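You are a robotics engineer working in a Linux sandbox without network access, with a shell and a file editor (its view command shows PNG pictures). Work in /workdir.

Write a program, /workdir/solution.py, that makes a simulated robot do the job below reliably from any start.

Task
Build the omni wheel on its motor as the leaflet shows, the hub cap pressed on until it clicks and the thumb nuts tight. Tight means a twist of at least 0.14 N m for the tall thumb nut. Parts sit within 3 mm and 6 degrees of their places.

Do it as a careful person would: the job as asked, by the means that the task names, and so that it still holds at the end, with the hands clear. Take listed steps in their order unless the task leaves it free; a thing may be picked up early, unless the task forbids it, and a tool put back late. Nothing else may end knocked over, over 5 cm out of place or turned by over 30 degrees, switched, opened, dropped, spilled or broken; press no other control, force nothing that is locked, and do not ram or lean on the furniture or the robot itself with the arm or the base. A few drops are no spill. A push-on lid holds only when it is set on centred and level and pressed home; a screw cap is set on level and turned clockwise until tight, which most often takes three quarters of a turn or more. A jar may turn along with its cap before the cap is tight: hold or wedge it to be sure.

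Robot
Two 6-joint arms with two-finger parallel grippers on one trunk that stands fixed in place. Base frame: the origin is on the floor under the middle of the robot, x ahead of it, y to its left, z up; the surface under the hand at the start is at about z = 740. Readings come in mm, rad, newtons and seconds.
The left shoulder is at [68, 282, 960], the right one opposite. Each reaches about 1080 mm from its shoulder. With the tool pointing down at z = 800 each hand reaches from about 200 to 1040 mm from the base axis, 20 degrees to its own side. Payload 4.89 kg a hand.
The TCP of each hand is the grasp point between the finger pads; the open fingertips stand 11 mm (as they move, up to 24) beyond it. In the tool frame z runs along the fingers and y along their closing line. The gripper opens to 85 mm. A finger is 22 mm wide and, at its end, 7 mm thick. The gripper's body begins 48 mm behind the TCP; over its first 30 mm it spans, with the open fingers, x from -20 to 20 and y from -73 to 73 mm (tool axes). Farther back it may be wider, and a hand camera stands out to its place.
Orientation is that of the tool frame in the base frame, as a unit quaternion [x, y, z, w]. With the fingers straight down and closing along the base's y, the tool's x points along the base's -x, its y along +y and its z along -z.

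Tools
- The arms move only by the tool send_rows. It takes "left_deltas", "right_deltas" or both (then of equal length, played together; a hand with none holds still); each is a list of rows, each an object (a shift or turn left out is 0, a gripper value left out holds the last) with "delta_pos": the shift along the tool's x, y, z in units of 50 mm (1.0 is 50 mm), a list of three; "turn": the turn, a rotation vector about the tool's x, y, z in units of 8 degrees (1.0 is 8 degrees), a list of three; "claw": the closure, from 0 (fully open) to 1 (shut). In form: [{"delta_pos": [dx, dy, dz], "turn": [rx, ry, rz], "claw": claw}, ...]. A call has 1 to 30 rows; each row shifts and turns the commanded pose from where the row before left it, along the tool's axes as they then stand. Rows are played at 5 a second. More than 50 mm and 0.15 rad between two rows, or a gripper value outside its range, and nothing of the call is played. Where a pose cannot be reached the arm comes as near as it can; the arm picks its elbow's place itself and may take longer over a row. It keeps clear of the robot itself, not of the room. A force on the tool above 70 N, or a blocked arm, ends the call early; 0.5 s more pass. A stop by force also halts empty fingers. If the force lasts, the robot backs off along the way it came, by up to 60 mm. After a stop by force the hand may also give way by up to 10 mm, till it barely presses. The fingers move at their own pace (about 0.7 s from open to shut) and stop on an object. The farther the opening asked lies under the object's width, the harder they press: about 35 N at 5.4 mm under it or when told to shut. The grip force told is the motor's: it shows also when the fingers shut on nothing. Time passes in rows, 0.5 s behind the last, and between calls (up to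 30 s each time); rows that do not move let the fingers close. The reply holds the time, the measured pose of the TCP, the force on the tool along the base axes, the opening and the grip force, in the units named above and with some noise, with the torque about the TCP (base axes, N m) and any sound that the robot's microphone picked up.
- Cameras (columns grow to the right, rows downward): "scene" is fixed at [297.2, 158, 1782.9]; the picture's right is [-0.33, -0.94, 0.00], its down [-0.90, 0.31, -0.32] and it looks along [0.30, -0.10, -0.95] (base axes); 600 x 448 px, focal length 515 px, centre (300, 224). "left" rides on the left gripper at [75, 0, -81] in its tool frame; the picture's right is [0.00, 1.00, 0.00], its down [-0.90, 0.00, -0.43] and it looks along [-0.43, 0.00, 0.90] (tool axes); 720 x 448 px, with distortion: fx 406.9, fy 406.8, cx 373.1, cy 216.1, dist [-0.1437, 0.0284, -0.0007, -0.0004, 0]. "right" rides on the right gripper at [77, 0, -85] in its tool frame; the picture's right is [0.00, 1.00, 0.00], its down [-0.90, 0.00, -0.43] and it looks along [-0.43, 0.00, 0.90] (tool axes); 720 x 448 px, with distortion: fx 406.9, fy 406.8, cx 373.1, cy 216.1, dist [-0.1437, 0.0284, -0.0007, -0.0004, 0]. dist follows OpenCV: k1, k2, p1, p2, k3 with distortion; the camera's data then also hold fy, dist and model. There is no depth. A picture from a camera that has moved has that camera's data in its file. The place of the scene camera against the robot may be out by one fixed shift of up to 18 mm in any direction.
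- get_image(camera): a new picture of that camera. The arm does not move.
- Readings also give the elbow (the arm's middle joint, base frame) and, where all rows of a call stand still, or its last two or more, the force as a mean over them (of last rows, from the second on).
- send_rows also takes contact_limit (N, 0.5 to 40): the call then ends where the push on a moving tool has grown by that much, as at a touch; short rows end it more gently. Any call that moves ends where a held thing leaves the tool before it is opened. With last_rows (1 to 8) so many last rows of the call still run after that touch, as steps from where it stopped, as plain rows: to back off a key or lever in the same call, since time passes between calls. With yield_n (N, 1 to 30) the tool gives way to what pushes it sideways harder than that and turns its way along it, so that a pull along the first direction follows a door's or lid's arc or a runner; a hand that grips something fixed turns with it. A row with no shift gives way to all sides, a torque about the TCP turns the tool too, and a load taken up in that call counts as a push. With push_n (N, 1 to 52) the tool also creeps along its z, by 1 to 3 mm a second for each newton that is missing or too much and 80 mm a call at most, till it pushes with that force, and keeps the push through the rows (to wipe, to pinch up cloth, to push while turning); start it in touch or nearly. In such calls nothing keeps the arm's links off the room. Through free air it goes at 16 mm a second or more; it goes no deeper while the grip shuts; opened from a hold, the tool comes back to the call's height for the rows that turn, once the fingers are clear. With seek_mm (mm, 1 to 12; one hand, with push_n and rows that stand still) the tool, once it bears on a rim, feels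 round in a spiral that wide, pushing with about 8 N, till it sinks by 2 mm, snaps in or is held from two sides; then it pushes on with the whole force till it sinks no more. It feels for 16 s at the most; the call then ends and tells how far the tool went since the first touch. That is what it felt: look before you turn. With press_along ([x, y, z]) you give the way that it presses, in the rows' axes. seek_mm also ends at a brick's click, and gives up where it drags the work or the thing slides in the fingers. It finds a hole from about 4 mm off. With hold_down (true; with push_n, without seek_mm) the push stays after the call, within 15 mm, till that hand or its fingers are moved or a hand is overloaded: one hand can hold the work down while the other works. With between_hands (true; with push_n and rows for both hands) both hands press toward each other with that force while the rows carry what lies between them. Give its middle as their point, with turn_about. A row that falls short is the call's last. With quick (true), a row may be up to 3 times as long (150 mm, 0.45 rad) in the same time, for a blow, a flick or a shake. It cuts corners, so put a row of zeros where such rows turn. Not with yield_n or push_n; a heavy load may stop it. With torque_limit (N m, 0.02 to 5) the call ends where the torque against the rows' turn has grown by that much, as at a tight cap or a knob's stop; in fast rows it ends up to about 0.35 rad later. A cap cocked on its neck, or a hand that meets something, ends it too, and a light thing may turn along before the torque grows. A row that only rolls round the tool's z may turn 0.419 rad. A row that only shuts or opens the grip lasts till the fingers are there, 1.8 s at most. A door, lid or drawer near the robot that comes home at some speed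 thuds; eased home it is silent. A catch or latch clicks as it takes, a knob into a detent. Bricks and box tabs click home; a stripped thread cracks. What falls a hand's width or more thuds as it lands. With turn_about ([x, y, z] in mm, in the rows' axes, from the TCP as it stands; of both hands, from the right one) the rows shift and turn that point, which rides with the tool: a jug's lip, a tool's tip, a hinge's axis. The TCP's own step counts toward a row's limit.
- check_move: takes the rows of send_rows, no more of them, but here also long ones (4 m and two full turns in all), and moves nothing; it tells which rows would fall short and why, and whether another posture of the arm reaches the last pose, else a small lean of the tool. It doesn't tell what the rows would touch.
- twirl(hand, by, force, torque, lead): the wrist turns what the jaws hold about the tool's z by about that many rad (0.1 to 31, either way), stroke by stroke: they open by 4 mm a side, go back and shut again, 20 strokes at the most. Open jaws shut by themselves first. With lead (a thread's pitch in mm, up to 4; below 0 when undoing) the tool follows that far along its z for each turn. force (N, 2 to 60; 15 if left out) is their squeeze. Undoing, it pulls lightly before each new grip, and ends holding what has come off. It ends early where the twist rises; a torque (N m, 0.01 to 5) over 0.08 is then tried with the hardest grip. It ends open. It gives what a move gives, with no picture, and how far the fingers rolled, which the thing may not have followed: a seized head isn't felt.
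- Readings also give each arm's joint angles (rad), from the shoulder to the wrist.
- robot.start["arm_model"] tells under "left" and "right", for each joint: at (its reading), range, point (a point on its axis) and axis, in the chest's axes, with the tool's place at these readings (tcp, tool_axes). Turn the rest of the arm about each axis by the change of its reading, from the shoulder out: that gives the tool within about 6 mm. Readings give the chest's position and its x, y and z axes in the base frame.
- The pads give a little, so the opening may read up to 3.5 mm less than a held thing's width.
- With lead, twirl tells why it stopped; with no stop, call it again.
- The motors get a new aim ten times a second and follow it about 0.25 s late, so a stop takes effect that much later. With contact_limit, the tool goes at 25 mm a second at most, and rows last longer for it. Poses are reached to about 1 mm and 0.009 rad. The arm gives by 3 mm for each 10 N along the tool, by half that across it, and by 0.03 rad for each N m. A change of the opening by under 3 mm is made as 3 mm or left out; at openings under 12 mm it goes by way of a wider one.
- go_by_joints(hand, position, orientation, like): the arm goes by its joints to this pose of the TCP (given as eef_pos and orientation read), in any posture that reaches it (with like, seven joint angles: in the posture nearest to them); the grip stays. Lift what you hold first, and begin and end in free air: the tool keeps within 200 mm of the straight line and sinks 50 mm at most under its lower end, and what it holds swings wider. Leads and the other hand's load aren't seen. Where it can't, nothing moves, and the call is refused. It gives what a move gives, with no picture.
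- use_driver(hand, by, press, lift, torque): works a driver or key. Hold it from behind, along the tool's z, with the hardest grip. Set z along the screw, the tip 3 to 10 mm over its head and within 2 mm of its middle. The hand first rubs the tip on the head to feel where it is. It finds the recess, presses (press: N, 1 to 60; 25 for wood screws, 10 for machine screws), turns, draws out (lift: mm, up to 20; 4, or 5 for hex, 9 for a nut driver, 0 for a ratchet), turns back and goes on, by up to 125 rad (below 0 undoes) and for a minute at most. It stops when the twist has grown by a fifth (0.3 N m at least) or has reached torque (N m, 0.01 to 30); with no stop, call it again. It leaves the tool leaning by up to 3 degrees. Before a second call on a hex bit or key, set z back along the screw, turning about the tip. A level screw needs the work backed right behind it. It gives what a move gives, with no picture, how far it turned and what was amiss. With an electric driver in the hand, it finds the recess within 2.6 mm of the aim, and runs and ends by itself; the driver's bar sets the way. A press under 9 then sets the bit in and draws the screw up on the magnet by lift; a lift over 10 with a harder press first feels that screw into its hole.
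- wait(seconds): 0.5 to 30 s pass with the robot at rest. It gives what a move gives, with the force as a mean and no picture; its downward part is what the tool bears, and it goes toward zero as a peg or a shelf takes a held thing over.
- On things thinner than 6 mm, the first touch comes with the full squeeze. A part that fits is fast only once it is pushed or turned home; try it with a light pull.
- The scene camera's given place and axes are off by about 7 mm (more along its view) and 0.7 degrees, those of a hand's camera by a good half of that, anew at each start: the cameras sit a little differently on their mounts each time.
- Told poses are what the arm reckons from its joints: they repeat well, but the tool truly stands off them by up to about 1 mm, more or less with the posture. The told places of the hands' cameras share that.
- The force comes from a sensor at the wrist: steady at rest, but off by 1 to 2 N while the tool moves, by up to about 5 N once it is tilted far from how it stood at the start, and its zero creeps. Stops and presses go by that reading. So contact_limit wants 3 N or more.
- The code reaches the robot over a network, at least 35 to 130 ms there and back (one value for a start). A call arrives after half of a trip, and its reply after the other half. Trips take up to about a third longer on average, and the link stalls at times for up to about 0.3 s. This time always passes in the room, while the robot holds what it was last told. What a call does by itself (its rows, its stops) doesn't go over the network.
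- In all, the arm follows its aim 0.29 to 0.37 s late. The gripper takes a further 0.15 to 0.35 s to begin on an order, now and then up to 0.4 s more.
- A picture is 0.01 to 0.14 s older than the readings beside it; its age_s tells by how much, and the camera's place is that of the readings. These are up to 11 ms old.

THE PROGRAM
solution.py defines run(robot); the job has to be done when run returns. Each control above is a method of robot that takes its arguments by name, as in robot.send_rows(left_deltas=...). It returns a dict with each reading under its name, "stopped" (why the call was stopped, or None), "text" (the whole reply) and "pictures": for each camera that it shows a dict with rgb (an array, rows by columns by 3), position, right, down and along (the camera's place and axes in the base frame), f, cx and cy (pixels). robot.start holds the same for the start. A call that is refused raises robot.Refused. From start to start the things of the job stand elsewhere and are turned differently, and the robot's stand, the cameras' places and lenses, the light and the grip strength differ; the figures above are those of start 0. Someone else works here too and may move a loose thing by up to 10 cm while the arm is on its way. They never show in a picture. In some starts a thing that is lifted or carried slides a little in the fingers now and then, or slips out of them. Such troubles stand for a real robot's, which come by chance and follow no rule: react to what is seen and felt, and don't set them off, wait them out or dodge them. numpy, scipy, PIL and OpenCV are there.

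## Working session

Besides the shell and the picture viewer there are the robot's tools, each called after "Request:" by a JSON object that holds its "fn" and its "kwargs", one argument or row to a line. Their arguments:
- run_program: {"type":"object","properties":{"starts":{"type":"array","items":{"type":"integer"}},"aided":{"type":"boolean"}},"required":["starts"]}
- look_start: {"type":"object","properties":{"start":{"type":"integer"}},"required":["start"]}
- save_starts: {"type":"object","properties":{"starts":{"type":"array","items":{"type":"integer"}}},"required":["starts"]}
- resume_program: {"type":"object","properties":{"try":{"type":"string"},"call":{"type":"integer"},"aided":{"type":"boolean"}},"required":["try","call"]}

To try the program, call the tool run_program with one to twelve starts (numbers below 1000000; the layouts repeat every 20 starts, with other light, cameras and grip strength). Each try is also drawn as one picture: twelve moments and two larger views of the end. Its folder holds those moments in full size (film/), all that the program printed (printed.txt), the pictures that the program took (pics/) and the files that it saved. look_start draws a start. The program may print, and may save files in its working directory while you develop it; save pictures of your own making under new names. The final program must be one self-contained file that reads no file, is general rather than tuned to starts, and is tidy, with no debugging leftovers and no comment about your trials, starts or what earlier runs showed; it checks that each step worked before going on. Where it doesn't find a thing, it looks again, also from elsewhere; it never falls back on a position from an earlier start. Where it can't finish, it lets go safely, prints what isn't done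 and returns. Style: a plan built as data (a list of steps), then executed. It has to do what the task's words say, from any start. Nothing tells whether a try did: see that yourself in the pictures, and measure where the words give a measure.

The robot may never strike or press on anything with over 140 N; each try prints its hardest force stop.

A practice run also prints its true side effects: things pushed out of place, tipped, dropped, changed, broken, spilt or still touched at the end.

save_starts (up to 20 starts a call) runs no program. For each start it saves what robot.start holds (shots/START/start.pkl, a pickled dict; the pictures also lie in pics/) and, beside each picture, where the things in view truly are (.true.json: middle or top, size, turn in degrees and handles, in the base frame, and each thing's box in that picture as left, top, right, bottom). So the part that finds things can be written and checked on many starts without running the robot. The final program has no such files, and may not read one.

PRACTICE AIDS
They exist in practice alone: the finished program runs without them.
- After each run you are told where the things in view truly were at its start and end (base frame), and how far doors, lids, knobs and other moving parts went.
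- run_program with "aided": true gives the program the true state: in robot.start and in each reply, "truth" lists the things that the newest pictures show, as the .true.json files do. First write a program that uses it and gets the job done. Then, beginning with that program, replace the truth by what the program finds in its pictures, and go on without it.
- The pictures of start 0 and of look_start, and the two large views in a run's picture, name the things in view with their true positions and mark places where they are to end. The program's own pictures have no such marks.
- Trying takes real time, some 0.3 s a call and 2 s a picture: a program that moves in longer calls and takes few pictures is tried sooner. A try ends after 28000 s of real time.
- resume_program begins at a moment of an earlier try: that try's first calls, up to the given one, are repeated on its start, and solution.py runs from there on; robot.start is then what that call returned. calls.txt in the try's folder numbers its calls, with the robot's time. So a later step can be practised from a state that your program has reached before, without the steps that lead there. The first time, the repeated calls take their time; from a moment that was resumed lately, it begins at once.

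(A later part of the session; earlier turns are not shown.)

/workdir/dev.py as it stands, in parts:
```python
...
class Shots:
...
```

```bash
cd /workdir && cat dev.py offl.py; ls runs | tail -8; ls runs/013_start21; for s in 21 23 26 27 28 32; do echo == $s; grep -n "TROUBLE\|GAVE\|ALL DONE\|real time\|relay to" runs/013_start$s/printed.txt | cut -c1-200; done
```

```text
import glob,pickle,json,sys,time
for _f in sorted(glob.glob('/workdir/src/*.py')): exec(compile(open(_f).read(),_f,'exec'))
from PIL import Image, ImageDraw
np.set_printoptions(precision=2,suppress=True,linewidth=200)
def sheet(imgs,path,cols=2,scale=1,labels=None):
    ims=[Image.fromarray(np.ascontiguousarray(np.clip(a,0,255).astype(np.uint8))) for a in imgs]
    if scale!=1: ims=[i.resize((int(i.width*scale),int(i.height*scale)),Image.LANCZOS) for i in ims]
    w=max(i.width for i in ims);h=max(i.height for i in ims)
    out=Image.new('RGB',(w*cols,h*((len(ims)+cols-1)//cols)))
    for k,i in enumerate(ims):
        if labels: ImageDraw.Draw(i).text((3,3),str(labels[k]),fill=(255,0,255))
        out.paste(i,((k%cols)*w,(k//cols)*h))
    out.save(path)
def overlay(pic,items,size=600,pad=15,box=None):
    uv=[];col=[]
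    for shape,frame in items:
        P,_,off,st=measure_edges(pic,shape,frame,2.5)
        uv.append(pic.project(P)); col.append((np.abs(off)<1)&(st>2.5))
    uv=np.concatenate(uv); col=np.concatenate(col)
    if box is None:
        if len(uv)==0: return np.zeros((size,size,3),np.uint8)
        lo,hi=uv.min(0)-pad,uv.max(0)+pad; c=(lo+hi)/2; s=size/max(hi-lo)
    else: c=np.array(box[:2],float); s=size/box[2]
    M=np.array([[-s,0,size/2+s*c[0]],[0,-s,size/2+s*c[1]]])
    im=np.clip(cv2.warpAffine(pic.rgb,M,(size,size),flags=cv2.INTER_CUBIC),0,255).astype(np.uint8)
    for q,ok in zip(uv@M[:,:2].T+M[:,2],col):
        cv2.circle(im,(int(q[0]*16),int(q[1]*16)),18,(0,255,255) if ok else (255,0,255),-1,cv2.LINE_AA,4)
    return im
def show(T): return np.r_[T[:3,3],Rotation.from_matrix(T[:3,:3]).as_euler('xyz',degrees=True)]
def oldpic(s,w=85,mount=np.eye(4)):
    if 'tcp' not in s: return Picture(s)
    T=np.eye(4);T[:3,:3]=s['R'];T[:3,3]=s['tcp']; return Picture(s,T,s.get('width',w),mount)
def truth(s):
    seen={}
    for c in ['scene','left','right']:
        for t in json.load(open(f'/workdir/shots/{s}/pics/000_{c}.true.json'))['things']: seen[(t['name'],tuple(t['centre']))]=t
    return list(seen.values())
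def startpics(s):
    d=pickle.load(open(f'/workdir/shots/{s}/start.pkl','rb')); out={}
    for c,p in d['pictures'].items():
        if c=='scene': out[c]=Picture(p)
        else:
            T=np.eye(4);T[:3,:3]=Rotation.from_quat(d[c+'_orientation']).as_matrix();T[:3,3]=d[c+'_eef_pos']; out[c]=Picture(p,T,85)
    return out
def note(*a): print(*[show(v) if isinstance(v,np.ndarray) and v.shape==(4,4) else v for v in a])
class Shots:
    def __init__(s,run):
        import os
        d='/workdir/runs/'+run if os.path.isdir('/workdir/runs/'+run) else [x for x in sorted(glob.glob('/workdir/runs/*')) if os.path.basename(x).startswith(run)][0]
        s.S=pickle.load(open(d+'/shots.pkl','rb'))
    def __len__(s): return len(s.S)
    def __getitem__(s,i):
        d,tool,w,m,n=s.S[i]; d=dict(d); d['rgb']=cv2.imdecode(d['rgb'],1); return Picture(d,tool,w,m)
exec(open('dev.py').read())
def in_axes(g,axes): return np.r_[g[:3]@axes,np.degrees(g[3:])@axes]
class Fake:
    Refused=KeyError
    def __init__(s,n=0): s.start=pickle.load(open(f'/workdir/shots/{n}/start.pkl','rb'))
def fakecell(xy,stage=0,back=900):
    c=Cell(Fake()); c.motor=upright(*xy,TABLE); c.back=back
    for a in c.arms.values(): a.motor=c.motor
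    seq=[GREEN.seat,*GREEN.pockets,WHITE.seat,*WHITE.pockets,BLUE.seat,CAP_SEAT,*NUT_SEATS]
    for s in seq[:stage]:
        f=c.seat_frame(c.arms['left'],s)
        if s in NUT_SEATS: f=raised(f,-5.5)
        c.filled[s]=inverse(c.motor)@f; c.begun.add(s)
    return c,seq[stage] if stage<len(seq) else None
def tryroute(c,seat,frame,nb=()):
    for arm in c.arms_for(frame):
        goals=[c.seat_frame(arm,seat)@t for t in seat.kind.twins]
        r=plan_route(c,arm,seat.kind,frame,nb,seat.kind.grips[:1],goals,seat.lean)
        if r: return arm,r
    return None,None
011_start9
012_start0
013_start21
013_start23
013_start26
013_start27
013_start28
013_start32
calls.txt
ck.pkl
film
film.png
pics
printed.txt
shots.pkl
solution.py
== 21
77:[c162 p33 t358] !! TROUBLE set thumb nut 1 on the fingers did not get hold of the thumb nut
103:[c211 p42 t611] relay to [363. 248. 740.] True
110:[c228 p45 t652] relay to [363. 357. 740.] True
117:[c246 p48 t691] relay to [363. 248. 740.] True
124:[c263 p51 t729] relay to [363. 357. 740.] True
138:[c289 p57 t794] !! TROUBLE set thumb nut 2 on the right arm fell short
141:[c297 p60 t815] relay to [363. 248. 740.] True
148:[c314 p63 t854] relay to [363. 358. 740.] True
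155:[c332 p66 t893] relay to [363. 248. 740.] True
162:[c356 p69 t940] relay to [363. 357. 740.] True
176:[c384 p75 t1009] !! TROUBLE set thumb nut 2 on the right arm fell short
179:[c392 p78 t1030] relay to [363. 248. 740.] True
186:[c410 p81 t1070] relay to [363. 357. 740.] True
193:[c427 p84 t1107] relay to [363. 248. 740.] True
200:[c445 p87 t1146] relay to [363. 357. 740.] True
214:[c473 p93 t1213] !! TROUBLE set thumb nut 2 on the right arm fell short
217:[c481 p96 t1234] relay to [363. 248. 740.] True
224:[c499 p99 t1273] relay to [363. 356. 740.] True
231:[c517 p102 t1312] relay to [363. 248. 740.] True
238:[c534 p105 t1350] relay to [363. 357. 740.] True
252:[c561 p111 t1420] !! TROUBLE set thumb nut 2 on the right arm fell short
253:[c562 p111 t1421] GAVE UP set thumb nut 2 on
254:real time 2790 cpu 100
== 23
80:[c173 p34 t342] !! TROUBLE set thumb nut 1 on the thumb nut slipped
89:[c190 p38 t377] !! TROUBLE set thumb nut 1 on the thumb nut slid in the fingers
98:[c208 p41 t416] !! TROUBLE set thumb nut 1 on the thumb nut slid in the fingers
107:[c226 p44 t452] !! TROUBLE set thumb nut 1 on the thumb nut slid in the fingers
109:[c231 p44 t465] GAVE UP set thumb nut 1 on
110:real time 893 cpu 29
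== 26
14:[c36 p12 t88] !! TROUBLE lay the green disc the green disc slipped
127:[c263 p47 t840] relay to [429. 136. 740.] True
166:[c334 p54 t1161] ALL DONE
167:real time 2909 cpu 29
== 27
163:[c309 p53 t1098] ALL DONE
164:real time 2844 cpu 24
== 28
43:[c95 p21 t196] !! TROUBLE lay the white disc the white disc slipped
79:[c168 p35 t333] relay to [ 386. -150.  740.] True
91:[c192 p38 t392] !! TROUBLE set thumb nut 1 on the thumb nut slid in the fingers
100:[c212 p41 t441] !! TROUBLE set thumb nut 1 on the thumb nut slid in the fingers
126:[c261 p49 t687] relay to [ 386. -150.  740.] True
138:[c286 p52 t745] !! TROUBLE set thumb nut 2 on the thumb nut slid in the fingers
147:[c304 p55 t786] !! TROUBLE set thumb nut 2 on the thumb nut slid in the fingers
156:[c322 p58 t827] !! TROUBLE set thumb nut 2 on the thumb nut slid in the fingers
193:[c396 p72 t1132] !! TROUBLE set thumb nut 3 on the thumb nut slid in the fingers
204:[c418 p77 t1186] !! TROUBLE set thumb nut 3 on the thumb nut slid in the fingers
213:[c439 p80 t1234] !! TROUBLE set thumb nut 3 on the thumb nut slid in the fingers
222:[c457 p83 t1279] !! TROUBLE set thumb nut 3 on the thumb nut slid in the fingers
224:[c462 p83 t1291] GAVE UP set thumb nut 3 on
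225:real time 2711 cpu 63
== 32
63:[c137 p30 t281] !! TROUBLE set the hub cap on the fingers did not get hold of the hub cap
83:[c170 p34 t342] !! TROUBLE press the hub cap home the left arm fell short
90:[c183 p34 t370] !! TROUBLE press the hub cap home the left arm fell short
97:[c196 p34 t397] !! TROUBLE press the hub cap home the left arm fell short
104:[c209 p34 t425] !! TROUBLE press the hub cap home the left arm fell short
105:[c210 p34 t426] GAVE UP press the hub cap home
106:real time 927 cpu 16
```

```bash
cd /workdir && grep -n "in hand" runs/013_start*/printed.txt | cut -c1-260
```

```text
runs/013_start21/printed.txt:12:[c37 p13 t91] in hand False [0.98 0.99] near [ 0.02  0.27  0.08  0.07 -0.03 -0.01] far [-0.02  0.26  0.17  0.1  -0.06 -0.  ] width 36.0
runs/013_start21/printed.txt:21:[c55 p16 t131] in hand False [0.98 1.  ] near [-1.14 -0.08  0.01 -0.04  0.    0.05] far [-1.75 -0.06  0.91 -0.21 -0.06  0.32] width 37.9
runs/013_start21/printed.txt:31:[c77 p19 t174] in hand False [0.92 1.  ] near [-0.45 -0.17  0.02  0.03  0.   -0.04] far [-1.02 -0.02  1.   -0.11 -0.05  0.11] width 37.9
runs/013_start21/printed.txt:41:[c95 p22 t212] in hand False [0.99 0.99] near [ 0.04  0.3  -0.   -0.01 -0.06  0.05] far [ 0.03  0.3  -0.01 -0.01 -0.07  0.05] width 36.0
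runs/013_start21/printed.txt:50:[c114 p25 t253] in hand False [0.98 0.98] near [-0.    0.36 -0.12 -0.08 -0.23 -0.21] far [ 0.04  0.36 -0.22 -0.08 -0.23 -0.21] width 36.0
runs/013_start21/printed.txt:59:[c131 p28 t286] in hand False [0.89 0.88] near [ 0.02  0.39  0.01 -0.    0.09  0.  ] far [-0.32  0.39  0.66  0.02  0.78 -0.  ] width 24.0
runs/013_start21/printed.txt:84:[c179 p37 t399] in hand False [0.77 0.8 ] near [-0.31  0.22  0.01  0.03 -0.13 -0.04] far [-1.08  0.21  1.13  0.04 -0.8  -0.06] width 20.4
runs/013_start23/printed.txt:12:[c37 p13 t87] in hand False [0.97 0.98] near [-0.27 -0.11 -0.18 -0.   -0.1   0.01] far [-0.21 -0.1  -0.3  -0.02 -0.05  0.02] width 36.1
runs/013_start23/printed.txt:21:[c58 p16 t128] in hand False [0.97 0.97] near [-0.   -0.14  0.03 -0.05  0.    0.08] far [-0.43 -0.18  0.66 -0.17  0.08  0.24] width 38.0
runs/013_start23/printed.txt:33:[c79 p20 t171] in hand True [0.71 0.97] near [ 0.03  0.13  0.01  0.03  0.   -0.04] far [-0.73  0.16  1.39 -0.    0.07 -0.02] width 38.0
runs/013_start23/printed.txt:43:[c102 p23 t210] in hand False [0.98 0.98] near [ 0.42 -0.23 -0.14 -0.04 -0.04  0.06] far [ 0.45 -0.23 -0.21 -0.04 -0.02  0.06] width 36.1
runs/013_start23/printed.txt:52:[c120 p26 t248] in hand False [0.97 0.97] near [ 0.23  0.1   0.2   0.   -0.17  0.08] far [ 0.12  0.1   0.43 -0.   -0.19  0.09] width 36.1
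runs/013_start23/printed.txt:61:[c139 p29 t283] in hand False [0.95 0.93] near [-0.49 -0.14 -0.   -0.04  0.09  0.  ] far [-0.44 -0.14 -0.02 -0.1   0.58  0.  ] width 23.7
runs/013_start23/printed.txt:87:[c190 p38 t377] in hand True [0.43 0.8 ] near [-1.04  0.24 -0.01 -0.   -0.11  0.  ] far [-4.35  0.33  2.56 -0.03 -2.78 -0.05] width 20.7
runs/013_start23/printed.txt:96:[c208 p41 t416] in hand True [0.41 0.8 ] near [-0.44  0.44 -0.   -0.02 -0.03 -0.03] far [-4.3   0.52  3.31  0.03 -2.53  0.06] width 20.5
runs/013_start23/printed.txt:105:[c226 p44 t452] in hand True [0.5 0.8] near [-0.2   0.28 -0.   -0.02 -0.1  -0.04] far [-4.07  0.21  3.69 -0.08 -2.35 -0.14] width 20.5
runs/013_start26/printed.txt:19:[c49 p14 t109] in hand False [0.95 0.96] near [-0.45  0.36 -0.1   0.03 -0.13  0.01] far [-0.41  0.37 -0.18  0.03 -0.12  0.01] width 36.0
runs/013_start26/printed.txt:28:[c74 p17 t160] in hand False [0.94 0.94] near [ 0.02  0.04  0.02  0.07  0.   -0.12] far [-0.47  0.05  0.81  0.15 -0.03 -0.25] width 38.1
runs/013_start26/printed.txt:39:[c97 p20 t199] in hand False [0.99 0.97] near [-0.07 -0.03  0.03  0.03  0.   -0.04] far [-0.63  0.04  0.91  0.02  0.07 -0.03] width 38.1
runs/013_start26/printed.txt:50:[c121 p23 t244] in hand False [0.98 0.98] near [-0.09  0.13  0.03  0.03 -0.09  0.04] far [-0.11  0.13  0.06  0.04 -0.12  0.05] width 36.0
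runs/013_start26/printed.txt:59:[c143 p26 t287] in hand False [1. 1.] near [-0.54  0.23 -0.15  0.01 -0.11 -0.05] far [-0.48  0.22 -0.29  0.01 -0.09 -0.05] width 36.0
runs/013_start26/printed.txt:68:[c162 p29 t326] in hand False [0.92 0.93] near [-0.42  0.18  0.01 -0.01  0.07  0.  ] far [-0.59  0.19  0.29 -0.02  0.36  0.  ] width 23.9
runs/013_start26/printed.txt:84:[c193 p35 t387] in hand False [0.72 0.79] near [-0.01  0.33  0.01 -0.04 -0.1   0.05] far [-1.56  0.42  4.55 -0.02  6.79  0.03] width 20.8
runs/013_start26/printed.txt:106:[c228 p40 t614] in hand False [0.81 0.83] near [ 0.82  0.13  0.02 -0.06 -0.05  0.06] far [-0.97  0.25  4.58  0.01  5.93 -0.01] width 20.8
runs/013_start26/printed.txt:137:[c288 p50 t901] in hand False [0.79 0.77] near [-0.67  0.32 -0.01 -0.01 -0.04 -0.01] far [-2.95  0.26  3.01  0.06 -2.18  0.11] width 20.5
runs/013_start27/printed.txt:12:[c37 p13 t90] in hand False [0.92 0.92] near [-0.38 -0.07  0.01  0.1  -0.12  0.13] far [-0.38 -0.08  0.03  0.13 -0.13  0.14] width 36.0
runs/013_start27/printed.txt:21:[c62 p16 t140] in hand True [0.69 0.97] near [ 0.02 -0.09  0.01  0.    0.   -0.01] far [-0.87  0.02  1.63 -0.04  0.1   0.06] width 38.0
runs/013_start27/printed.txt:32:[c82 p19 t180] in hand False [1. 1.] near [ 0.62  0.08  0.    0.01 -0.   -0.  ] far [ 0.69  0.06 -0.1   0.03 -0.08 -0.02] width 38.0
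runs/013_start27/printed.txt:43:[c100 p22 t211] in hand False [0.96 0.98] near [ 0.06 -0.12 -0.21 -0.05  0.06 -0.01] far [ 0.14 -0.13 -0.41 -0.03  0.05 -0.01] width 36.0
runs/013_start27/printed.txt:47:[c104 p23 t222] in hand False [0.96 0.97] near [ 0.37  0.38  0.14 -0.14  0.64  0.03] far [ 0.44  0.39  0.28 -0.16  0.85  0.03] width 36.0
runs/013_start27/printed.txt:56:[c128 p26 t268] in hand False [0.98 0.98] near [-0.04 -0.01  0.2  -0.04 -0.07 -0.06] far [-0.15  0.01  0.42 -0.09 -0.13 -0.08] width 36.0
runs/013_start27/printed.txt:66:[c150 p30 t305] in hand False [0.92 0.92] near [-0.1   0.08 -0.01  0.    0.07  0.  ] far [ 0.41  0.06 -0.64 -0.01  0.78  0.  ] width 24.0
runs/013_start27/printed.txt:83:[c181 p36 t371] in hand False [0.84 0.84] near [ 0.91  0.1   0.01 -0.03 -0.11  0.03] far [ 0.97  0.1  -0.13 -0.05 -0.46  0.05] width 20.8
runs/013_start27/printed.txt:105:[c214 p41 t594] in hand False [0.73 0.75] near [-0.06 -0.17 -0.   -0.05 -0.    0.05] far [-1.6   0.01  3.67 -0.04  4.59  0.05] width 20.8
runs/013_start27/printed.txt:110:[c224 p42 t605] in hand False [0.74 0.73] near [ 0.59 -0.07  0.   -0.03  0.03  0.03] far [-0.85  0.11  3.53 -0.01  4.69  0.01] width 20.8
runs/013_start27/printed.txt:134:[c267 p49 t840] in hand False [0.79 0.83] near [ 0.75 -0.31 -0.01  0.09  0.12 -0.09] far [-0.12 -0.28  2.75  0.03  5.98 -0.03] width 20.8
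runs/013_start28/printed.txt:12:[c36 p13 t83] in hand False [0.96 0.97] near [-0.04  0.07 -0.03 -0.02 -0.15  0.04] far [-0.03  0.07 -0.04 -0.02 -0.16  0.04] width 36.0
runs/013_start28/printed.txt:21:[c55 p16 t128] in hand True [0.65 0.99] near [ 0.46  0.2   0.01  0.04 -0.   -0.07] far [-0.4   0.38  1.58  0.02 -0.01 -0.05] width 38.0
runs/013_start28/printed.txt:31:[c76 p19 t164] in hand True [0.53 0.97] near [ 1.25  0.26  0.01  0.02 -0.   -0.04] far [ 0.    0.09  2.41  0.14 -0.12 -0.22] width 38.0
runs/013_start28/printed.txt:48:[c108 p23 t217] in hand False [0.99 0.99] near [ 0.34  0.44  0.18 -0.    0.08 -0.06] far [ 0.31  0.46  0.32 -0.02  0.1  -0.06] width 36.0
runs/013_start28/printed.txt:57:[c127 p26 t253] in hand False [0.87 0.98] near [ 0.08  0.33  0.23  0.12 -0.03  0.09] far [-0.22  0.39  0.74  0.03 -0.06  0.05] width 36.0
runs/013_start28/printed.txt:66:[c145 p29 t290] in hand False [0.97 0.97] near [ 0.53  0.37  0.03  0.01  0.04 -0.  ] far [ 0.03  0.36  0.78  0.03 -0.02 -0.01] width 24.0
runs/013_start28/printed.txt:89:[c192 p38 t392] in hand True [0.58 0.78] near [-0.75  0.28 -0.01  0.02 -0.04  0.04] far [-3.3   0.25  3.07  0.07 -2.12  0.13] width 20.4
runs/013_start28/printed.txt:98:[c212 p41 t441] in hand True [0.61 0.76] near [-0.74  0.33 -0.01  0.01 -0.12  0.01] far [-3.48  0.26  3.13  0.03 -2.51  0.06] width 20.4
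runs/013_start28/printed.txt:107:[c232 p44 t489] in hand False [0.65 0.75] near [-0.83 -0.02 -0.01  0.06 -0.04  0.11] far [-3.47 -0.13  3.19  0.08 -2.34  0.16] width 20.8
runs/013_start28/printed.txt:136:[c286 p52 t745] in hand True [0.5  0.83] near [-0.64  0.03 -0.01 -0.   -0.12 -0.01] far [-3.98  0.17  2.92  0.05 -2.41  0.09] width 20.8
runs/013_start28/printed.txt:145:[c304 p55 t786] in hand True [0.47 0.81] near [-0.63 -0.23 -0.01  0.01 -0.14  0.01] far [-3.69 -0.07  2.67  0.04 -2.37  0.07] width 20.4
runs/013_start28/printed.txt:154:[c322 p58 t827] in hand True [0.4  0.79] near [-0.85  0.05 -0.01 -0.01 -0.15 -0.01] far [-4.    0.22  2.66  0.06 -2.87  0.12] width 20.4
runs/013_start28/printed.txt:163:[c341 p61 t870] in hand False [0.78 0.83] near [-0.82  0.35 -0.01  0.   -0.16  0.01] far [-3.11  0.41  2.98  0.05 -2.55  0.09] width 20.4
runs/013_start28/printed.txt:191:[c396 p72 t1132] in hand True [0.4  0.84] near [ 0.15  0.54  0.   -0.   -0.06  0.  ] far [ 1.37  0.58  0.4  -0.07 -0.62  0.07] width 20.8
runs/013_start28/printed.txt:202:[c418 p77 t1186] in hand True [0.46 0.83] near [ 0.56  0.5   0.   -0.01  0.11  0.  ] far [ 0.09  0.55  3.55 -0.03  5.69  0.03] width 20.4
runs/013_start28/printed.txt:211:[c439 p80 t1234] in hand True [0.45 0.84] near [ 0.12  0.14  0.    0.02 -0.   -0.02] far [ 0.98  0.14  2.63 -0.03  5.51  0.04] width 20.4
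runs/013_start28/printed.txt:220:[c457 p83 t1279] in hand True [0.37 0.84] near [ 0.22  0.45  0.   -0.   -0.02  0.  ] far [ 0.43  0.45  3.5   0.04  5.66 -0.05] width 20.4
runs/013_start32/printed.txt:12:[c37 p13 t90] in hand False [0.94 1.  ] near [ 0.18 -0.18  0.2  -0.03 -0.11 -0.04] far [-0.07 -0.17  0.61 -0.04 -0.29 -0.05] width 36.0
runs/013_start32/printed.txt:21:[c55 p16 t130] in hand True [0.58 0.92] near [-0.13 -0.07  0.01  0.    0.   -0.01] far [-1.19 -0.02  1.72  0.05  0.02 -0.06] width 38.2
runs/013_start32/printed.txt:32:[c78 p20 t169] in hand False [0.93 0.95] near [ 0.78  0.14 -0.01 -0.05 -0.    0.06] far [ 0.99  0.15 -0.29 -0.05 -0.06  0.08] width 38.2
runs/013_start32/printed.txt:43:[c96 p23 t200] in hand False [0.91 0.95] near [-0.43  0.11  0.24 -0.07 -0.18  0.02] far [-0.55  0.02  0.61  0.1  -0.15  0.07] width 36.0
runs/013_start32/printed.txt:52:[c114 p26 t238] in hand False [0.97 0.97] near [ 0.05 -0.27 -0.04 -0.04 -0.06 -0.02] far [ 0.06 -0.27 -0.07 -0.04 -0.07 -0.02] width 36.0
runs/013_start32/printed.txt:69:[c153 p33 t306] in hand False [0.92 0.95] near [-0.16 -0.45  0.   -0.    0.03  0.  ] far [-0.7  -0.45  0.93 -0.01  0.75  0.  ] width 23.8
```

```bash
cd /workdir && sed -n 1,145p runs/013_start21/printed.txt | cut -c1-330 | sed -n 60,145p
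```

```text
[c131 p28 t286] wheel [-0.12  0.32 -0.08 -0.   -0.   -0.04] 0.85
[c132 p28 t288] settled [-0.05 -0.1   0.44]
[c133 p28 t290]    >> send_rows stopped in row 10 (right hand): touch
[c133 p28 t290] down True [0.   0.07 1.16] [ 0.7 -0.5  0.4]
[c138 p29 t297] seated hub cap True [-0.21  0.15  1.08] 0.87 0.89
[c138 p29 t297] == next: press the hub cap home
[c143 p29 t314]    >> send_rows heard: snap | stopped in row 19 (left hand): touch
[c143 p29 t314] press 25 True [ 0.08 -0.82 -6.14] ['snap']
[c147 p30 t320] seated hub cap True [ 0.09  0.21 -0.3 ] 0.58 0.92
[c147 p30 t320] == next: set thumb nut 1 on
[c150 p31 t328] sweep [ 430. -300.  740.] [(([ 463., -206.]), 0.82), (([501.,  40.]), 0.64)]
[c153 p32 t338] examine thumb nut [ 462.55 -205.75  750.  ] False [(([ 461.5, -206.7,  750. ]), 0.82)]
[c155 p33 t341] two views [ 461.33 -206.57  750.35    0.07   87.42  171.77] 171.69 [0.83 0.79] [0.81 0.52]
[c155 p33 t341] route 34.43 grasp [ 441.86 -203.73  767.17  180.    -42.42   -8.31] place [ 573.51  139.62  883.67 -180.     45.    179.86] lean 42.42 45.0
[c161 p33 t356] at grasp [-0.26  0.03 -0.33] [ 1.   0.  -0.7]
[c162 p33 t358] gripped 0.0 28.6 [ 1.7 -0.2 -0.9]
set thumb nut 1 on: the fingers did not get hold of the thumb nut
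[c162 p33 t358] !! TROUBLE set thumb nut 1 on the fingers did not get hold of the thumb nut
[c166 p34 t368] examine thumb nut [ 461.33 -206.57  750.35] True [(([ 396.3, -253.4,  747.6]), 0.91), (([ 508.1, -131.8,  773.8]), 0.62)]
[c168 p35 t373] examine thumb nut [ 396.32 -253.36  747.63] True [(([ 396.9, -252.5,  749. ]), 0.93)]
[c170 p36 t379] two views [ 396.57 -252.17  749.85   -0.88   87.59  -72.46] -71.58 [0.92 0.86] [0.89 0.5 ]
[c170 p36 t379] route 35.3 grasp [ 402.1  -268.76  767.62  180.    -32.59  108.42] place [ 572.4   139.62  881.47 -180.     55.    179.86] lean 32.59 55.0
[c175 p36 t389] at grasp [-0.41 -0.31  0.42] [0.4 0.9 2.5]
[c176 p36 t391] gripped 20.4 38.5 [0.6 0.8 3.3]
[c179 p37 t399] in hand False [0.77 0.8 ] near [-0.31  0.22  0.01  0.03 -0.13 -0.04] far [-1.08  0.21  1.13  0.04 -0.8  -0.06] width 20.4
[c179 p37 t399] wheel [ 0.67  0.2   0.45  0.    0.01 -0.  ] 0.91
[c186 p37 t408] settled [ 0.02 -0.5  -0.27]
[c187 p37 t409]    >> send_rows stopped in row 5 (left hand): touch
[c187 p37 t409] down True [-0.63 -0.    1.23] [-1.   1.3 -1.6]
[c192 p38 t417] seated thumb nut True [0.21 0.31 0.46] 0.32 0.85
[c192 p38 t417] == next: tighten thumb nut 1
[c196 p38 t426] at grasp [-0.68  0.33 -0.43] [ 0.2 -0.1  0.1]
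[c197 p38 t492]    >> twirl fingers rolled: 18.85 | strokes: 7
[c197 p38 t492] twirl None [-0.32  0.27 -1.77] -153.16 31.6 -2.68
[c199 p38 t557]    >> twirl fingers rolled: 15.708 | strokes: 6
[c199 p38 t557] twirl None [-0.52 -0.23 -2.87] -152.54 31.6 -2.66
[c201 p38 t592]    >> twirl fingers rolled: 3.159 | strokes: 4 | stopped: the twist at the wrist rose to the torque asked for
[c201 p38 t592] twirl the twist at the wrist rose to the torque asked for [-0.22  0.57 -0.07] 12.1 31.6 0.21
[c205 p39 t598] seated thumb nut True [ 0.19  0.29 -4.97] 0.35 0.86
[c205 p39 t598] gap under 0.24 ['snap']
[c205 p39 t598] == next: set thumb nut 2 on
[c207 p40 t601] examine thumb nut [500.8   40.29 750.  ] False [(([500.8,  43. , 750. ]), 0.86), (([366.9,  52.9, 750. ]), 0.84)]
[c209 p41 t606] two views [500.72  42.95 749.94   0.12  87.51 179.3 ] 179.19 [0.89 0.77] [0.83 0.54]
[c211 p42 t611] relay to [363. 248. 740.] True
[c211 p42 t611] route 5.72 grasp [501.43  38.13 767.87 177.42  14.99 -91.48] place [ 363.31  247.18  768.56  177.3     0.   -159.6 ] lean 15.2 2.7
[c215 p42 t622] at grasp [ 0.21  0.18 -0.13] [-0.4  0.3  1.5]
[c216 p42 t624] gripped 31.9 38.1 [-0.3  0.4  1.5]
[c219 p42 t633]    >> send_rows stopped in row 15 (left hand): touch
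[c224 p43 t641] examine thumb nut [363.15 248.06 749.93] True [(([361.9, 247.9, 751.2]), 0.88), (([485.5, 144.1, 745.8]), 0.67)]
[c226 p44 t647] two views [362.47 247.55 749.86  -2.67  87.46 108.02] 110.7 [0.85 0.82] [0.84 0.45]
[c228 p45 t652] relay to [363. 357. 740.] True
[c228 p45 t652] route 4.18 grasp [ 362.76  246.78  768.42  177.46    0.   -159.3 ] place [ 367.3   359.31  767.93  177.2   -14.98 -141.04] lean 2.54 15.24
[c233 p45 t663] at grasp [0.34 0.23 0.02] [0.3 0.8 0.4]
[c234 p45 t664] gripped 31.9 38.8 [0.3 0.6 0.6]
[c237 p45 t672]    >> send_rows stopped in row 15 (left hand): touch
[c242 p46 t681] examine thumb nut [363.33 357.26 750.  ] True [(([364.6, 358.3, 751.1]), 0.81)]
[c244 p47 t686] two views [365.29 358.04 749.7    4.8   87.74 133.01] 128.2 [0.79 0.8 ] [0.79 0.56]
[c246 p48 t691] relay to [363. 248. 740.] True
[c246 p48 t691] route 8.13 grasp [ 369.51  360.46  767.63  177.67  -14.99 -141.19] place [ 363.31  247.18  768.56  177.3     0.   -159.6 ] lean 15.16 2.7
[c250 p48 t700] at grasp [-0.01 -0.09 -0.57] [ 0.4  0.9 -0.1]
[c251 p48 t703] gripped 31.9 39.3 [ 0.4  0.9 -0.1]
[c254 p48 t710]    >> send_rows stopped in row 14 (left hand): touch
[c259 p49 t718] examine thumb nut [363.13 248.08 749.46] True [(([361.3, 248. , 751.9]), 0.89)]
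[c261 p50 t724] two views [362.13 247.54 749.66   9.56  87.44 120.01] 110.44 [0.9  0.82] [0.86 0.51]
[c263 p51 t729] relay to [363. 357. 740.] True
[c263 p51 t729] route 4.17 grasp [ 362.42  246.78  768.22  177.47    0.   -159.56] place [ 367.3   359.31  767.93  177.2   -14.98 -141.04] lean 2.53 15.24
[c267 p51 t739] at grasp [-0.4  -0.07  0.12] [ 0.6  0.3 -0.2]
[c268 p51 t742] gripped 31.9 38.4 [ 0.4  0.5 -0.3]
[c271 p51 t749]    >> send_rows stopped in row 15 (left hand): touch
[c276 p52 t757] examine thumb nut [362.73 356.77 750.33] True [(([365.2, 357.3, 750. ]), 0.82)]
[c278 p53 t763] two views [365.15 357.47 749.72  -0.24  87.48 128.25] 128.49 [0.84 0.78] [0.81 0.59]
[c281 p54 t774] examine thumb nut [362.73 356.77 750.33] True [(([361.7, 356.5, 750.5]), 0.72)]
[c283 p55 t780] two views [363.17 352.76 754.1    0.78  85.65 132.14] 131.36 [0.56 0.49] [0.53 0.42]
[c285 p56 t782] examine thumb nut [361.72 356.46 750.54] True [(([365.4, 359.7, 749. ]), 0.78), (([458.7, 410.5, 753.2]), 0.7)]
[c287 p57 t789] two views [365.51 358.64 750.23   4.34  87.24 133.12] 128.78 [0.75 0.83] [0.79 0.33]
[c287 p57 t789] route 35.36 grasp [355.38 371.26 768.35 180.    27.24 128.78] place [529.   186.37 880.29 180.   -60.   -59.99] lean 27.24 60.0
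[c289 p57 t794]    >> send_rows right hand out of reach, approached as far as the arm can: row 7 (row 7: the arm would meet the other arm; short by 2.0 mm and 0.07 rad)
set thumb nut 2 on: the right arm fell short
[c289 p57 t794] !! TROUBLE set thumb nut 2 on the right arm fell short
[c293 p58 t805] examine thumb nut [365.51 358.64 750.23] True [(([364.2, 357.4, 751.7]), 0.84)]
[c295 p59 t810] two views [365.08 357.21 749.82   3.81  87.58 132.5 ] 128.68 [0.82 0.75] [0.78 0.52]
[c297 p60 t815] relay to [363. 248. 740.] True
[c297 p60 t815] route 8.15 grasp [ 369.31  359.62  767.75  177.5   -14.99 -140.67] place [ 363.31  247.18  768.56  177.3     0.   -159.6 ] lean 15.19 2.7
[c301 p60 t824] at grasp [-1.   -0.12 -0.35] [ 1.1  0.9 -0.8]
[c302 p60 t826] gripped 32.4 39.3 [ 1.   0.7 -0.5]
[c305 p60 t834]    >> send_rows stopped in row 14 (left hand): touch
```

```bash
cd /workdir && sed -n 5,24p runs/013_start26/printed.txt | cut -c1-330; echo; sed -n 36,54p runs/013_start28/printed.txt | cut -c1-330; echo; sed -n 72,92p runs/013_start23/printed.txt | cut -c1-330; echo;  sed -n 56,92p runs/013_start32/printed.txt | cut -c1-330
```

```text
[c16 p6 t43] == next: learn the left camera
[c27 p11 t72] left mount [-0.6   1.23 -2.64 -0.02 -0.    0.27] motor [654.39  90.56 740.     0.     0.     0.09] bias [-0.56 -0.13  0.  ] [0.97 0.96 0.88 0.96 0.94]
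[c27 p11 t72] == next: lay the green disc
[c29 p12 t77] examine green disc [785. 346. 740.] False [(([783.3, 341.9, 740. ]), 0.99)]
[c29 p12 t77] route 0.53 grasp [ 783.29  341.84  781.43  179.96    0.02 -179.03] place [ 654.4    90.55  827.32  180.     -0.   -179.91] lean 0.05 0.0
[c34 p12 t85] at grasp [-0.35  0.16 -0.17] [ 0.8 -0.3  1.4]
[c35 p12 t86] gripped 36.0 28.9 [0.9 0.4 1.2]
[c36 p12 t88]    >> send_rows stopped in row 3 (left hand): the held thing left the tool; the commanded pose is now the measured one
lay the green disc: the green disc slipped
[c36 p12 t88] !! TROUBLE lay the green disc the green disc slipped
[c41 p13 t95] examine green disc [783.2  341.58 740.  ] True [(([783.5, 341.7, 740. ]), 0.99)]
[c41 p13 t95] route 0.54 grasp [ 783.59  341.65  781.4   179.96   -0.07 -179.18] place [ 654.4    90.55  827.32  180.     -0.   -179.91] lean 0.08 0.0
[c45 p13 t102] at grasp [-0.75 -0.13 -0.4 ] [0.3 0.1 1.7]
[c46 p13 t104] gripped 36.0 28.4 [-0.8  0.5  2.6]
[c49 p14 t109] in hand False [0.95 0.96] near [-0.45  0.36 -0.1   0.03 -0.13  0.01] far [-0.41  0.37 -0.18  0.03 -0.12  0.01] width 36.0
[c55 p14 t116] settled [ 0.09 -0.25 -0.16]
[c57 p14 t126] down False [-0.19  0.05  0.26] [ 0.  -0.1  2.9]
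[c62 p15 t134] seated green disc True [-0.36  0.07 -0.08] 0.12 0.87
[c62 p15 t134] == next: lay lower roller 1
[c65 p16 t142] examine roller [ 625. -186.  740.] False [(([ 709.9, -179.3,  757.8]), 0.97), (([ 624.6, -124.1,  757.8]), 0.95), (([ 708.5, -122.2,  757.8]), 0.95), (([ 625.8, -181.1,  757.8]), 0.95)]

[c84 p20 t177] == next: lay the white disc
[c86 p21 t181] examine white disc [738. -22. 740.] False [(([738.1, -19.4, 740. ]), 1.0)]
[c86 p21 t181] route 1.38 grasp [738.11 -19.41 791.5  179.96   0.   173.37] place [555.33 -10.35 854.81 180.    -0.   180.  ] lean 0.04 0.0
[c92 p21 t191] at grasp [-0.6   0.18  0.3 ] [-0.8  0.4  0.7]
[c93 p21 t193] gripped 36.0 40.5 [-0.8  1.2  0.6]
[c95 p21 t196]    >> send_rows stopped in row 3 (right hand): the held thing left the tool; the commanded pose is now the measured one
lay the white disc: the white disc slipped
[c95 p21 t196] !! TROUBLE lay the white disc the white disc slipped
[c100 p22 t202] examine white disc [737.71 -19.52 740.  ] True [(([731. , -21.7, 740. ]), 1.0)]
[c100 p22 t202] route 1.39 grasp [730.93 -21.77 791.53 179.97   0.03 173.06] place [555.33 -10.35 854.81 180.    -0.   180.  ] lean 0.04 0.0
[c104 p22 t211] at grasp [ 0.01  0.13 -0.77] [-1.4 -0.6  0.5]
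[c105 p22 t213] gripped 36.0 41.0 [-1.2 -0.8  0.5]
[c108 p23 t217] in hand False [0.99 0.99] near [ 0.34  0.44  0.18 -0.    0.08 -0.06] far [ 0.31  0.46  0.32 -0.02  0.1  -0.06] width 36.0
[c111 p23 t221] settled [ 0.24 -0.19  0.19]
[c112 p23 t228] down False [ 0.36  0.61 -0.29] [-1.1 -0.5  1.3]
[c117 p24 t235] seated white disc True [-0.1   0.51  0.06] 0.09 0.94
[c117 p24 t235] == next: lay the blue disc
[c119 p25 t238] examine blue disc [ 740. -227.  740.] False [(([ 737.3, -220.7,  740. ]), 0.99)]
[c119 p25 t238] route 0.72 grasp [ 737.28 -220.75  776.11  179.94    0.   -173.28] place [555.33 -10.35 866.61 180.    -0.   180.  ] lean 0.06 0.0

[c161 p32 t321] sweep [ 430. -300.  740.] [(([ 535., -283.]), 0.84), (([ 555., -225.]), 0.75)]
[c163 p33 t325] examine thumb nut [ 534.86 -283.21  750.  ] False [(([ 555. , -224.9,  750. ]), 0.79), (([ 534.7, -282.7,  750. ]), 0.74)]
[c165 p34 t328] two views [ 534.79 -282.93  749.85   -0.16   87.67    3.72] 3.89 [0.73 0.81] [0.77 0.4 ]
[c165 p34 t328] route 35.06 grasp [ 554.5  -281.59  766.59 -180.    -42.67 -176.11] place [ 574.54  139.76  883.61  180.     45.   -179.95] lean 42.67 45.0
[c170 p34 t339] at grasp [-0.09 -0.12 -0.51] [-0.2  0.3  0.3]
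[c171 p34 t340] gripped 20.7 32.7 [-0.2  0.3  0.6]
[c173 p34 t342]    >> send_rows stopped in row 3 (right hand): the held thing left the tool; the commanded pose is now the measured one
set thumb nut 1 on: the thumb nut slipped
[c173 p34 t342] !! TROUBLE set thumb nut 1 on the thumb nut slipped
[c178 p35 t350] examine thumb nut [ 537.87 -257.46  740.  ] True [(([ 555.5, -224.5,  749.5]), 0.8), (([ 593.4, -277.8,  747. ]), 0.75), (([ 513. , -105.8,  750.4]), 0.59)]
[c180 p36 t356] examine thumb nut [ 555.52 -224.5   749.51] True [(([ 592.3, -278.3,  748.1]), 0.77), (([ 554.8, -225. ,  750.8]), 0.72), (([489.5, -82.7, 775.2]), 0.67)]
[c182 p37 t362] two views [ 555.16 -224.87  750.22    2.57   87.48 -167.48] -170.05 [0.73 0.78] [0.75 0.44]
[c182 p37 t362] route 34.58 grasp [ 539.15 -227.68  768.27  180.     27.48 -170.05] place [602.72 127.54 880.22 180.   -60.   135.06] lean 27.48 60.0
[c186 p37 t369] at grasp [ 0.07  0.19 -0.03] [ 0.8  0.4 -0.3]
[c187 p37 t370] gripped 20.7 33.0 [0.5 0.4 0.1]
[c190 p38 t377] in hand True [0.43 0.8 ] near [-1.04  0.24 -0.01 -0.   -0.11  0.  ] far [-4.35  0.33  2.56 -0.03 -2.78 -0.05] width 20.7
set thumb nut 1 on: the thumb nut slid in the fingers
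[c190 p38 t377] !! TROUBLE set thumb nut 1 on the thumb nut slid in the fingers
[c193 p38 t387]    >> send_rows stopped in row 14 (right hand): touch
[c198 p39 t395] examine thumb nut [ 560.11 -223.91  749.96] True [(([ 553.2, -223.9,  751.9]), 0.86), (([ 592.2, -278.2,  748.1]), 0.8), (([ 713.5, -131.3,  781.3]), 0.63)]
[c200 p40 t400] two views [ 554.34 -223.71  749.77    3.3    87.64 -167.04] -170.34 [0.86 0.74] [0.81 0.51]

[c125 p27 t254] == next: set the hub cap on
[c129 p29 t263] sweep [ 430. -300.  740.] [(([ 474., -195.]), 0.98)]
[c132 p30 t272] examine hub cap [ 473.74 -195.19  746.6 ] False [(([ 474.5, -195.8,  746.6]), 0.9)]
[c132 p30 t272] route 0.26 grasp [ 474.48 -195.79  766.64  179.99    0.07  139.99] place [605.18 139.03 878.98 180.    -0.   170.1 ] lean 0.07 0.0
[c136 p30 t280] at grasp [0.57 0.05 0.34] [-0.2 -0.2  0. ]
[c137 p30 t281] gripped 0.0 32.7 [-0.4 -0.1 -0.3]
set the hub cap on: the fingers did not get hold of the hub cap
[c137 p30 t281] !! TROUBLE set the hub cap on the fingers did not get hold of the hub cap
[c141 p31 t287] examine hub cap [ 474.5  -195.81  746.6 ] True [(([ 383. , -167.8,  723.5]), 0.81)]
[c143 p32 t290] examine hub cap [ 383.04 -167.82  723.53] True [(([ 384.3, -160.2,  746.6]), 0.9)]
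[c143 p32 t290] route 0.27 grasp [ 384.3  -160.13  766.64  179.99    0.09  119.99] place [605.18 139.03 878.98 180.    -0.   165.1 ] lean 0.09 0.0
[c149 p32 t300] at grasp [ 0.09 -0.49  0.64] [-0.2 -0.2  0.3]
[c150 p32 t301] gripped 23.8 41.3 [-0.4  0.   0.3]
[c153 p33 t306] in hand False [0.92 0.95] near [-0.16 -0.45  0.   -0.    0.03  0.  ] far [-0.7  -0.45  0.93 -0.01  0.75  0.  ] width 23.8
[c153 p33 t306] wheel [ 0.01 -0.1  -0.05 -0.01  0.   -0.06] 0.85
[c154 p33 t308] settled [ 0.22 -0.2   0.1 ]
[c155 p33 t311]    >> send_rows stopped in row 11 (left hand): touch
[c155 p33 t311] down True [-0.17 -0.03  1.  ] [-0.5 -0.3  1. ]
[c156 p33 t312]    >> send_rows heard: snap
[c160 p34 t318] seated hub cap True [0.04 0.12 0.7 ] 1.12 0.88
[c160 p34 t318] == next: press the hub cap home
[c164 p34 t328]    >> send_rows stopped in row 18 (left hand): touch
[c164 p34 t328] press 25 True [ 0.54  0.03 -5.18] []
[c166 p34 t334]    >> send_rows stopped in row 21 (left hand): touch
[c166 p34 t334] press 33 True [ 0.64 -0.17 -5.08] []
[c169 p34 t341] press 40 False [ 0.04  0.53 -5.28] []
press the hub cap home: the left arm fell short
[c170 p34 t342] !! TROUBLE press the hub cap home the left arm fell short
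[c175 p34 t353]    >> send_rows stopped in row 19 (left hand): touch
[c175 p34 t353] press 25 True [ 0.54 -0.17 -5.08] []
[c179 p34 t362]    >> send_rows stopped in row 22 (left hand): touch
[c179 p34 t362] press 33 True [-0.26  0.53 -5.08] []
[c182 p34 t369] press 40 False [-0.06  0.13 -5.58] []
press the hub cap home: the left arm fell short
[c183 p34 t370] !! TROUBLE press the hub cap home the left arm fell short
[c189 p34 t382]    >> send_rows stopped in row 18 (left hand): touch
[c189 p34 t382] press 25 True [-0.36 -0.17 -5.08] []
```

```bash
cd /workdir && cat > tmp/c1.py <<'E'
exec(open('dev.py').read())
for s,ps in ((21,(28,29,30,38,39)),(23,(29,30,31,38)),(26,(29,30,31,35,54)),(27,(30,31,32,36,53)),(28,(29,30,31,38)),(32,(33,34))):
    S=Shots(f'013_start{s}')
    for p in ps:
        t=S.S[p][0]['truth']
        if t is None: print(s,p,None); continue
        th=t['things'] if isinstance(t,dict) else t
        print(s,p,[(x['name'],x.get('centre'),x.get('top')) for x in th if 'cap' in x['name']])
print(th[:3])
E
python3 tmp/c1.py; grep -n "press \|hub cap True\|heard\|down True" runs/013_start2[3678]/printed.txt | cut -c1-220 | head -70
```

```text
21 28 [('hub cap', [554.0, 140.0, 879.0], None)]
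21 29 [('hub cap', [555.0, 140.0, 860.0], None)]
21 30 [('hub cap', [555.0, 140.0, 859.0], None)]
21 38 [('hub cap', [555.0, 140.0, 859.0], None)]
21 39 [('hub cap', [555.0, 140.0, 859.0], None)]
23 29 [('hub cap', [556.0, 140.0, 878.0], None)]
23 30 [('hub cap', [555.0, 140.0, 860.0], None)]
23 31 [('hub cap', [555.0, 140.0, 859.0], None)]
23 38 [('hub cap', [555.0, 140.0, 859.0], None)]
26 29 [('hub cap', [656.0, 90.0, 879.0], None)]
26 30 [('hub cap', [655.0, 90.0, 860.0], None)]
26 31 [('hub cap', [655.0, 90.0, 859.0], None)]
26 35 [('hub cap', [655.0, 90.0, 859.0], None)]
26 54 [('hub cap', [655.0, 90.0, 859.0], None)]
27 30 [('hub cap', [605.0, 40.0, 880.0], None)]
27 31 [('hub cap', [605.0, 40.0, 860.0], None)]
27 32 [('hub cap', [605.0, 40.0, 859.0], None)]
27 36 [('hub cap', [605.0, 40.0, 859.0], None)]
27 53 [('hub cap', [605.0, 40.0, 859.0], None)]
28 29 [('hub cap', [555.0, -9.0, 879.0], None)]
28 30 [('hub cap', [555.0, -10.0, 860.0], None)]
28 31 [('hub cap', [555.0, -10.0, 859.0], None)]
28 38 [('hub cap', [555.0, -10.0, 859.0], None)]
32 33 [('hub cap', [605.0, 140.0, 880.0], None)]
32 34 [('hub cap', [605.0, 140.0, 860.0], None)]
[{'name': 'wheel disc', 'centre': [605.0, 140.0, 799.0], 'size': [141.0, 147.0, 26.0], 'yaw': -90.0, 'tilt': 0, 'foot_top_z': [786.0, 812.0]}, {'name': 'wheel disc', 'centre': [605.0, 140.0, 821.0], 'size': [147.0, 147.0, 36.0], 'yaw': -90.0, 'tilt': 0, 'foot_top_z': [803.0, 840.0]}, {'name': 'wheel disc', 'centre': [605.0, 140.0, 841.0], 'size': [147.0, 141.0, 21.0], 'yaw': -90.0, 'tilt': 0, 'foot_top_z': [831.0, 852.0]}]
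runs/013_start23/printed.txt:25:[c60 p16 t134] down True [ 0.12 -0.34  0.19] [ 0.2 -1.3 -0.2]
runs/013_start23/printed.txt:65:[c145 p29 t292] down True [0.29 0.37 0.78] [ 0.2 -1.   0.7]
runs/013_start23/printed.txt:66:[c150 p30 t299] seated hub cap True [0.02 0.08 1.23] 0.62 0.91
runs/013_start23/printed.txt:67:[c150 p30 t299] == next: press the hub cap home
runs/013_start23/printed.txt:68:[c154 p30 t309]    >> send_rows heard: snap | stopped in row 19 (left hand): touch
runs/013_start23/printed.txt:69:[c154 p30 t309] press 25 True [ 0.3  -0.23 -6.59] ['snap']
runs/013_start23/printed.txt:70:[c158 p31 t314] seated hub cap True [-0.07 -0.05 -0.37] 0.81 0.9
runs/013_start26/printed.txt:32:[c82 p17 t173] down True [ 0.34 -0.08  0.14] [-0.7  0.   0.6]
runs/013_start26/printed.txt:43:[c105 p20 t212] down True [ 0.21 -0.14  0.78] [-0.8  0.8  1.4]
runs/013_start26/printed.txt:72:[c169 p30 t337] seated hub cap True [0.05 0.19 0.67] 0.4 0.91
runs/013_start26/printed.txt:73:[c169 p30 t337] == next: press the hub cap home
runs/013_start26/printed.txt:74:[c174 p30 t348]    >> send_rows heard: snap | stopped in row 20 (left hand): touch
runs/013_start26/printed.txt:75:[c174 p30 t348] press 25 True [ 0.03 -0.38 -6.13] ['snap']
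runs/013_start26/printed.txt:76:[c178 p31 t354] seated hub cap True [-0.1  -0.1  -0.57] 0.56 0.92
runs/013_start26/printed.txt:88:[c195 p35 t390] down True [0.78 0.18 0.82] [ 1.1  0.2 -1.7]
runs/013_start26/printed.txt:110:[c233 p40 t621] down True [-0.72  0.3   1.18] [-0.8 -2.   1. ]
runs/013_start26/printed.txt:141:[c296 p50 t912] down True [-0.17  0.09  0.53] [-2. -1.  5.]
runs/013_start27/printed.txt:25:[c65 p16 t147] down True [0.07 0.49 0.17] [ 0.8 -0.3 -0.2]
runs/013_start27/printed.txt:36:[c84 p19 t186] down True [-0.04  0.28  0.66] [-0.8  0.4  1.6]
runs/013_start27/printed.txt:46:[c102 p22 t219] down True [ 0.22 -0.09  3.87] [ 0.  -0.2 -2.6]
runs/013_start27/printed.txt:70:[c152 p30 t310] down True [0.79 0.04 0.12] [ 0.5 -0.5  0.8]
runs/013_start27/printed.txt:71:[c157 p31 t316] seated hub cap True [ 0.02 -0.1   0.67] 0.92 0.88
runs/013_start27/printed.txt:72:[c157 p31 t316] == next: press the hub cap home
runs/013_start27/printed.txt:73:[c162 p31 t333]    >> send_rows heard: snap | stopped in row 20 (left hand): touch
runs/013_start27/printed.txt:74:[c162 p31 t333] press 25 True [ 0.46  0.74 -6.08] ['snap']
runs/013_start27/printed.txt:75:[c166 p32 t339] seated hub cap True [ 0.01  0.08 -0.57] 1.2 0.92
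runs/013_start27/printed.txt:87:[c183 p36 t374] down True [0.94 0.21 0.27] [ 2.6  0.3 -0.2]
runs/013_start27/printed.txt:109:[c222 p41 t604] down True [-0.66  0.14  1.39] [-3.   0.4 -0.7]
runs/013_start27/printed.txt:114:[c231 p42 t614] down True [-0.86 -0.09  0.93] [-3.3  1.9 -0.3]
runs/013_start27/printed.txt:138:[c270 p49 t845] down True [0.   0.03 0.95] [0.9 0.1 0.5]
runs/013_start28/printed.txt:70:[c152 p30 t301] seated hub cap True [-0.08  0.04  1.25] 0.66 0.92
runs/013_start28/printed.txt:71:[c152 p30 t301] == next: press the hub cap home
runs/013_start28/printed.txt:72:[c156 p30 t311]    >> send_rows heard: snap | stopped in row 19 (right hand): touch
runs/013_start28/printed.txt:73:[c156 p30 t311] press 25 True [ 0.19 -0.14 -6.22] ['snap']
runs/013_start28/printed.txt:74:[c160 p31 t317] seated hub cap True [ 0.   -0.08 -0.37] 0.61 0.92
runs/013_start28/printed.txt:111:[c237 p44 t496] down True [-0.17  0.05  0.58] [-1.  -2.   2.2]
runs/013_start28/printed.txt:167:[c349 p61 t880] down True [-0.06  0.09  0.29] [ 0.7 -0.7  0.9]
```

```bash
cd /workdir && ls runs/013_start32 runs/013_start32/film runs/013_start32/pics | head -70; sed -n 150,172p runs/013_start32/calls.txt | cut -c1-300; tail -5 runs/013_start32/printed.txt
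```

```text
runs/013_start32:
calls.txt
ck.pkl
film
film.png
pics
printed.txt
shots.pkl
solution.py

runs/013_start32/film:
00_0s.png
01_18s.png
02_38s.png
03_67s.png
04_98s.png
05_130s.png
06_160s.png
07_201s.png
08_253s.png
09_306s.png
10_361s.png
11_431s.png

runs/013_start32/pics:
000_left.json
000_left.png
000_right.json
000_right.png
000_scene.json
000_scene.png
004_scene.json
004_scene.png
007_left.json
007_left.png
012_right.json
012_right.png
014_right.json
014_right.png
017_right.json
017_right.png
020_right.json
020_right.png
022_right.json
022_right.png
026_left.json
026_left.png
029_left.json
029_left.png
032_left.json
032_left.png
035_left.json
035_left.png
037_left.json
037_left.png
040_left.json
040_left.png
050_left.json
050_left.png
060_left.json
060_left.png
063_left.json
063_left.png
073_left.json
073_left.png
085_left.json
085_left.png
088_left.json
088_left.png
090_left.json
150 301.1 s send_rows
151 302.4 s send_rows
152 306.4 s send_rows
153 306.4 s get_image
154 307.9 s send_rows
155 311.0 s send_rows
156 312.4 s send_rows
157 313.7 s send_rows
158 316.2 s send_rows
159 318.1 s send_rows
160 318.2 s get_image
161 320.4 s send_rows
162 322.1 s send_rows
163 323.4 s send_rows
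164 327.6 s send_rows
165 328.7 s send_rows
166 333.6 s send_rows
167 334.7 s send_rows
168 335.8 s send_rows
169 341.0 s send_rows
170 342.3 s send_rows
171 344.3 s send_rows
172 346.2 s send_rows
[c208 p34 t424] press 40 False [ 0.24 -0.47 -5.38] []
press the hub cap home: the left arm fell short
[c209 p34 t425] !! TROUBLE press the hub cap home the left arm fell short
[c210 p34 t426] GAVE UP press the hub cap home
real time 927 cpu 16
```

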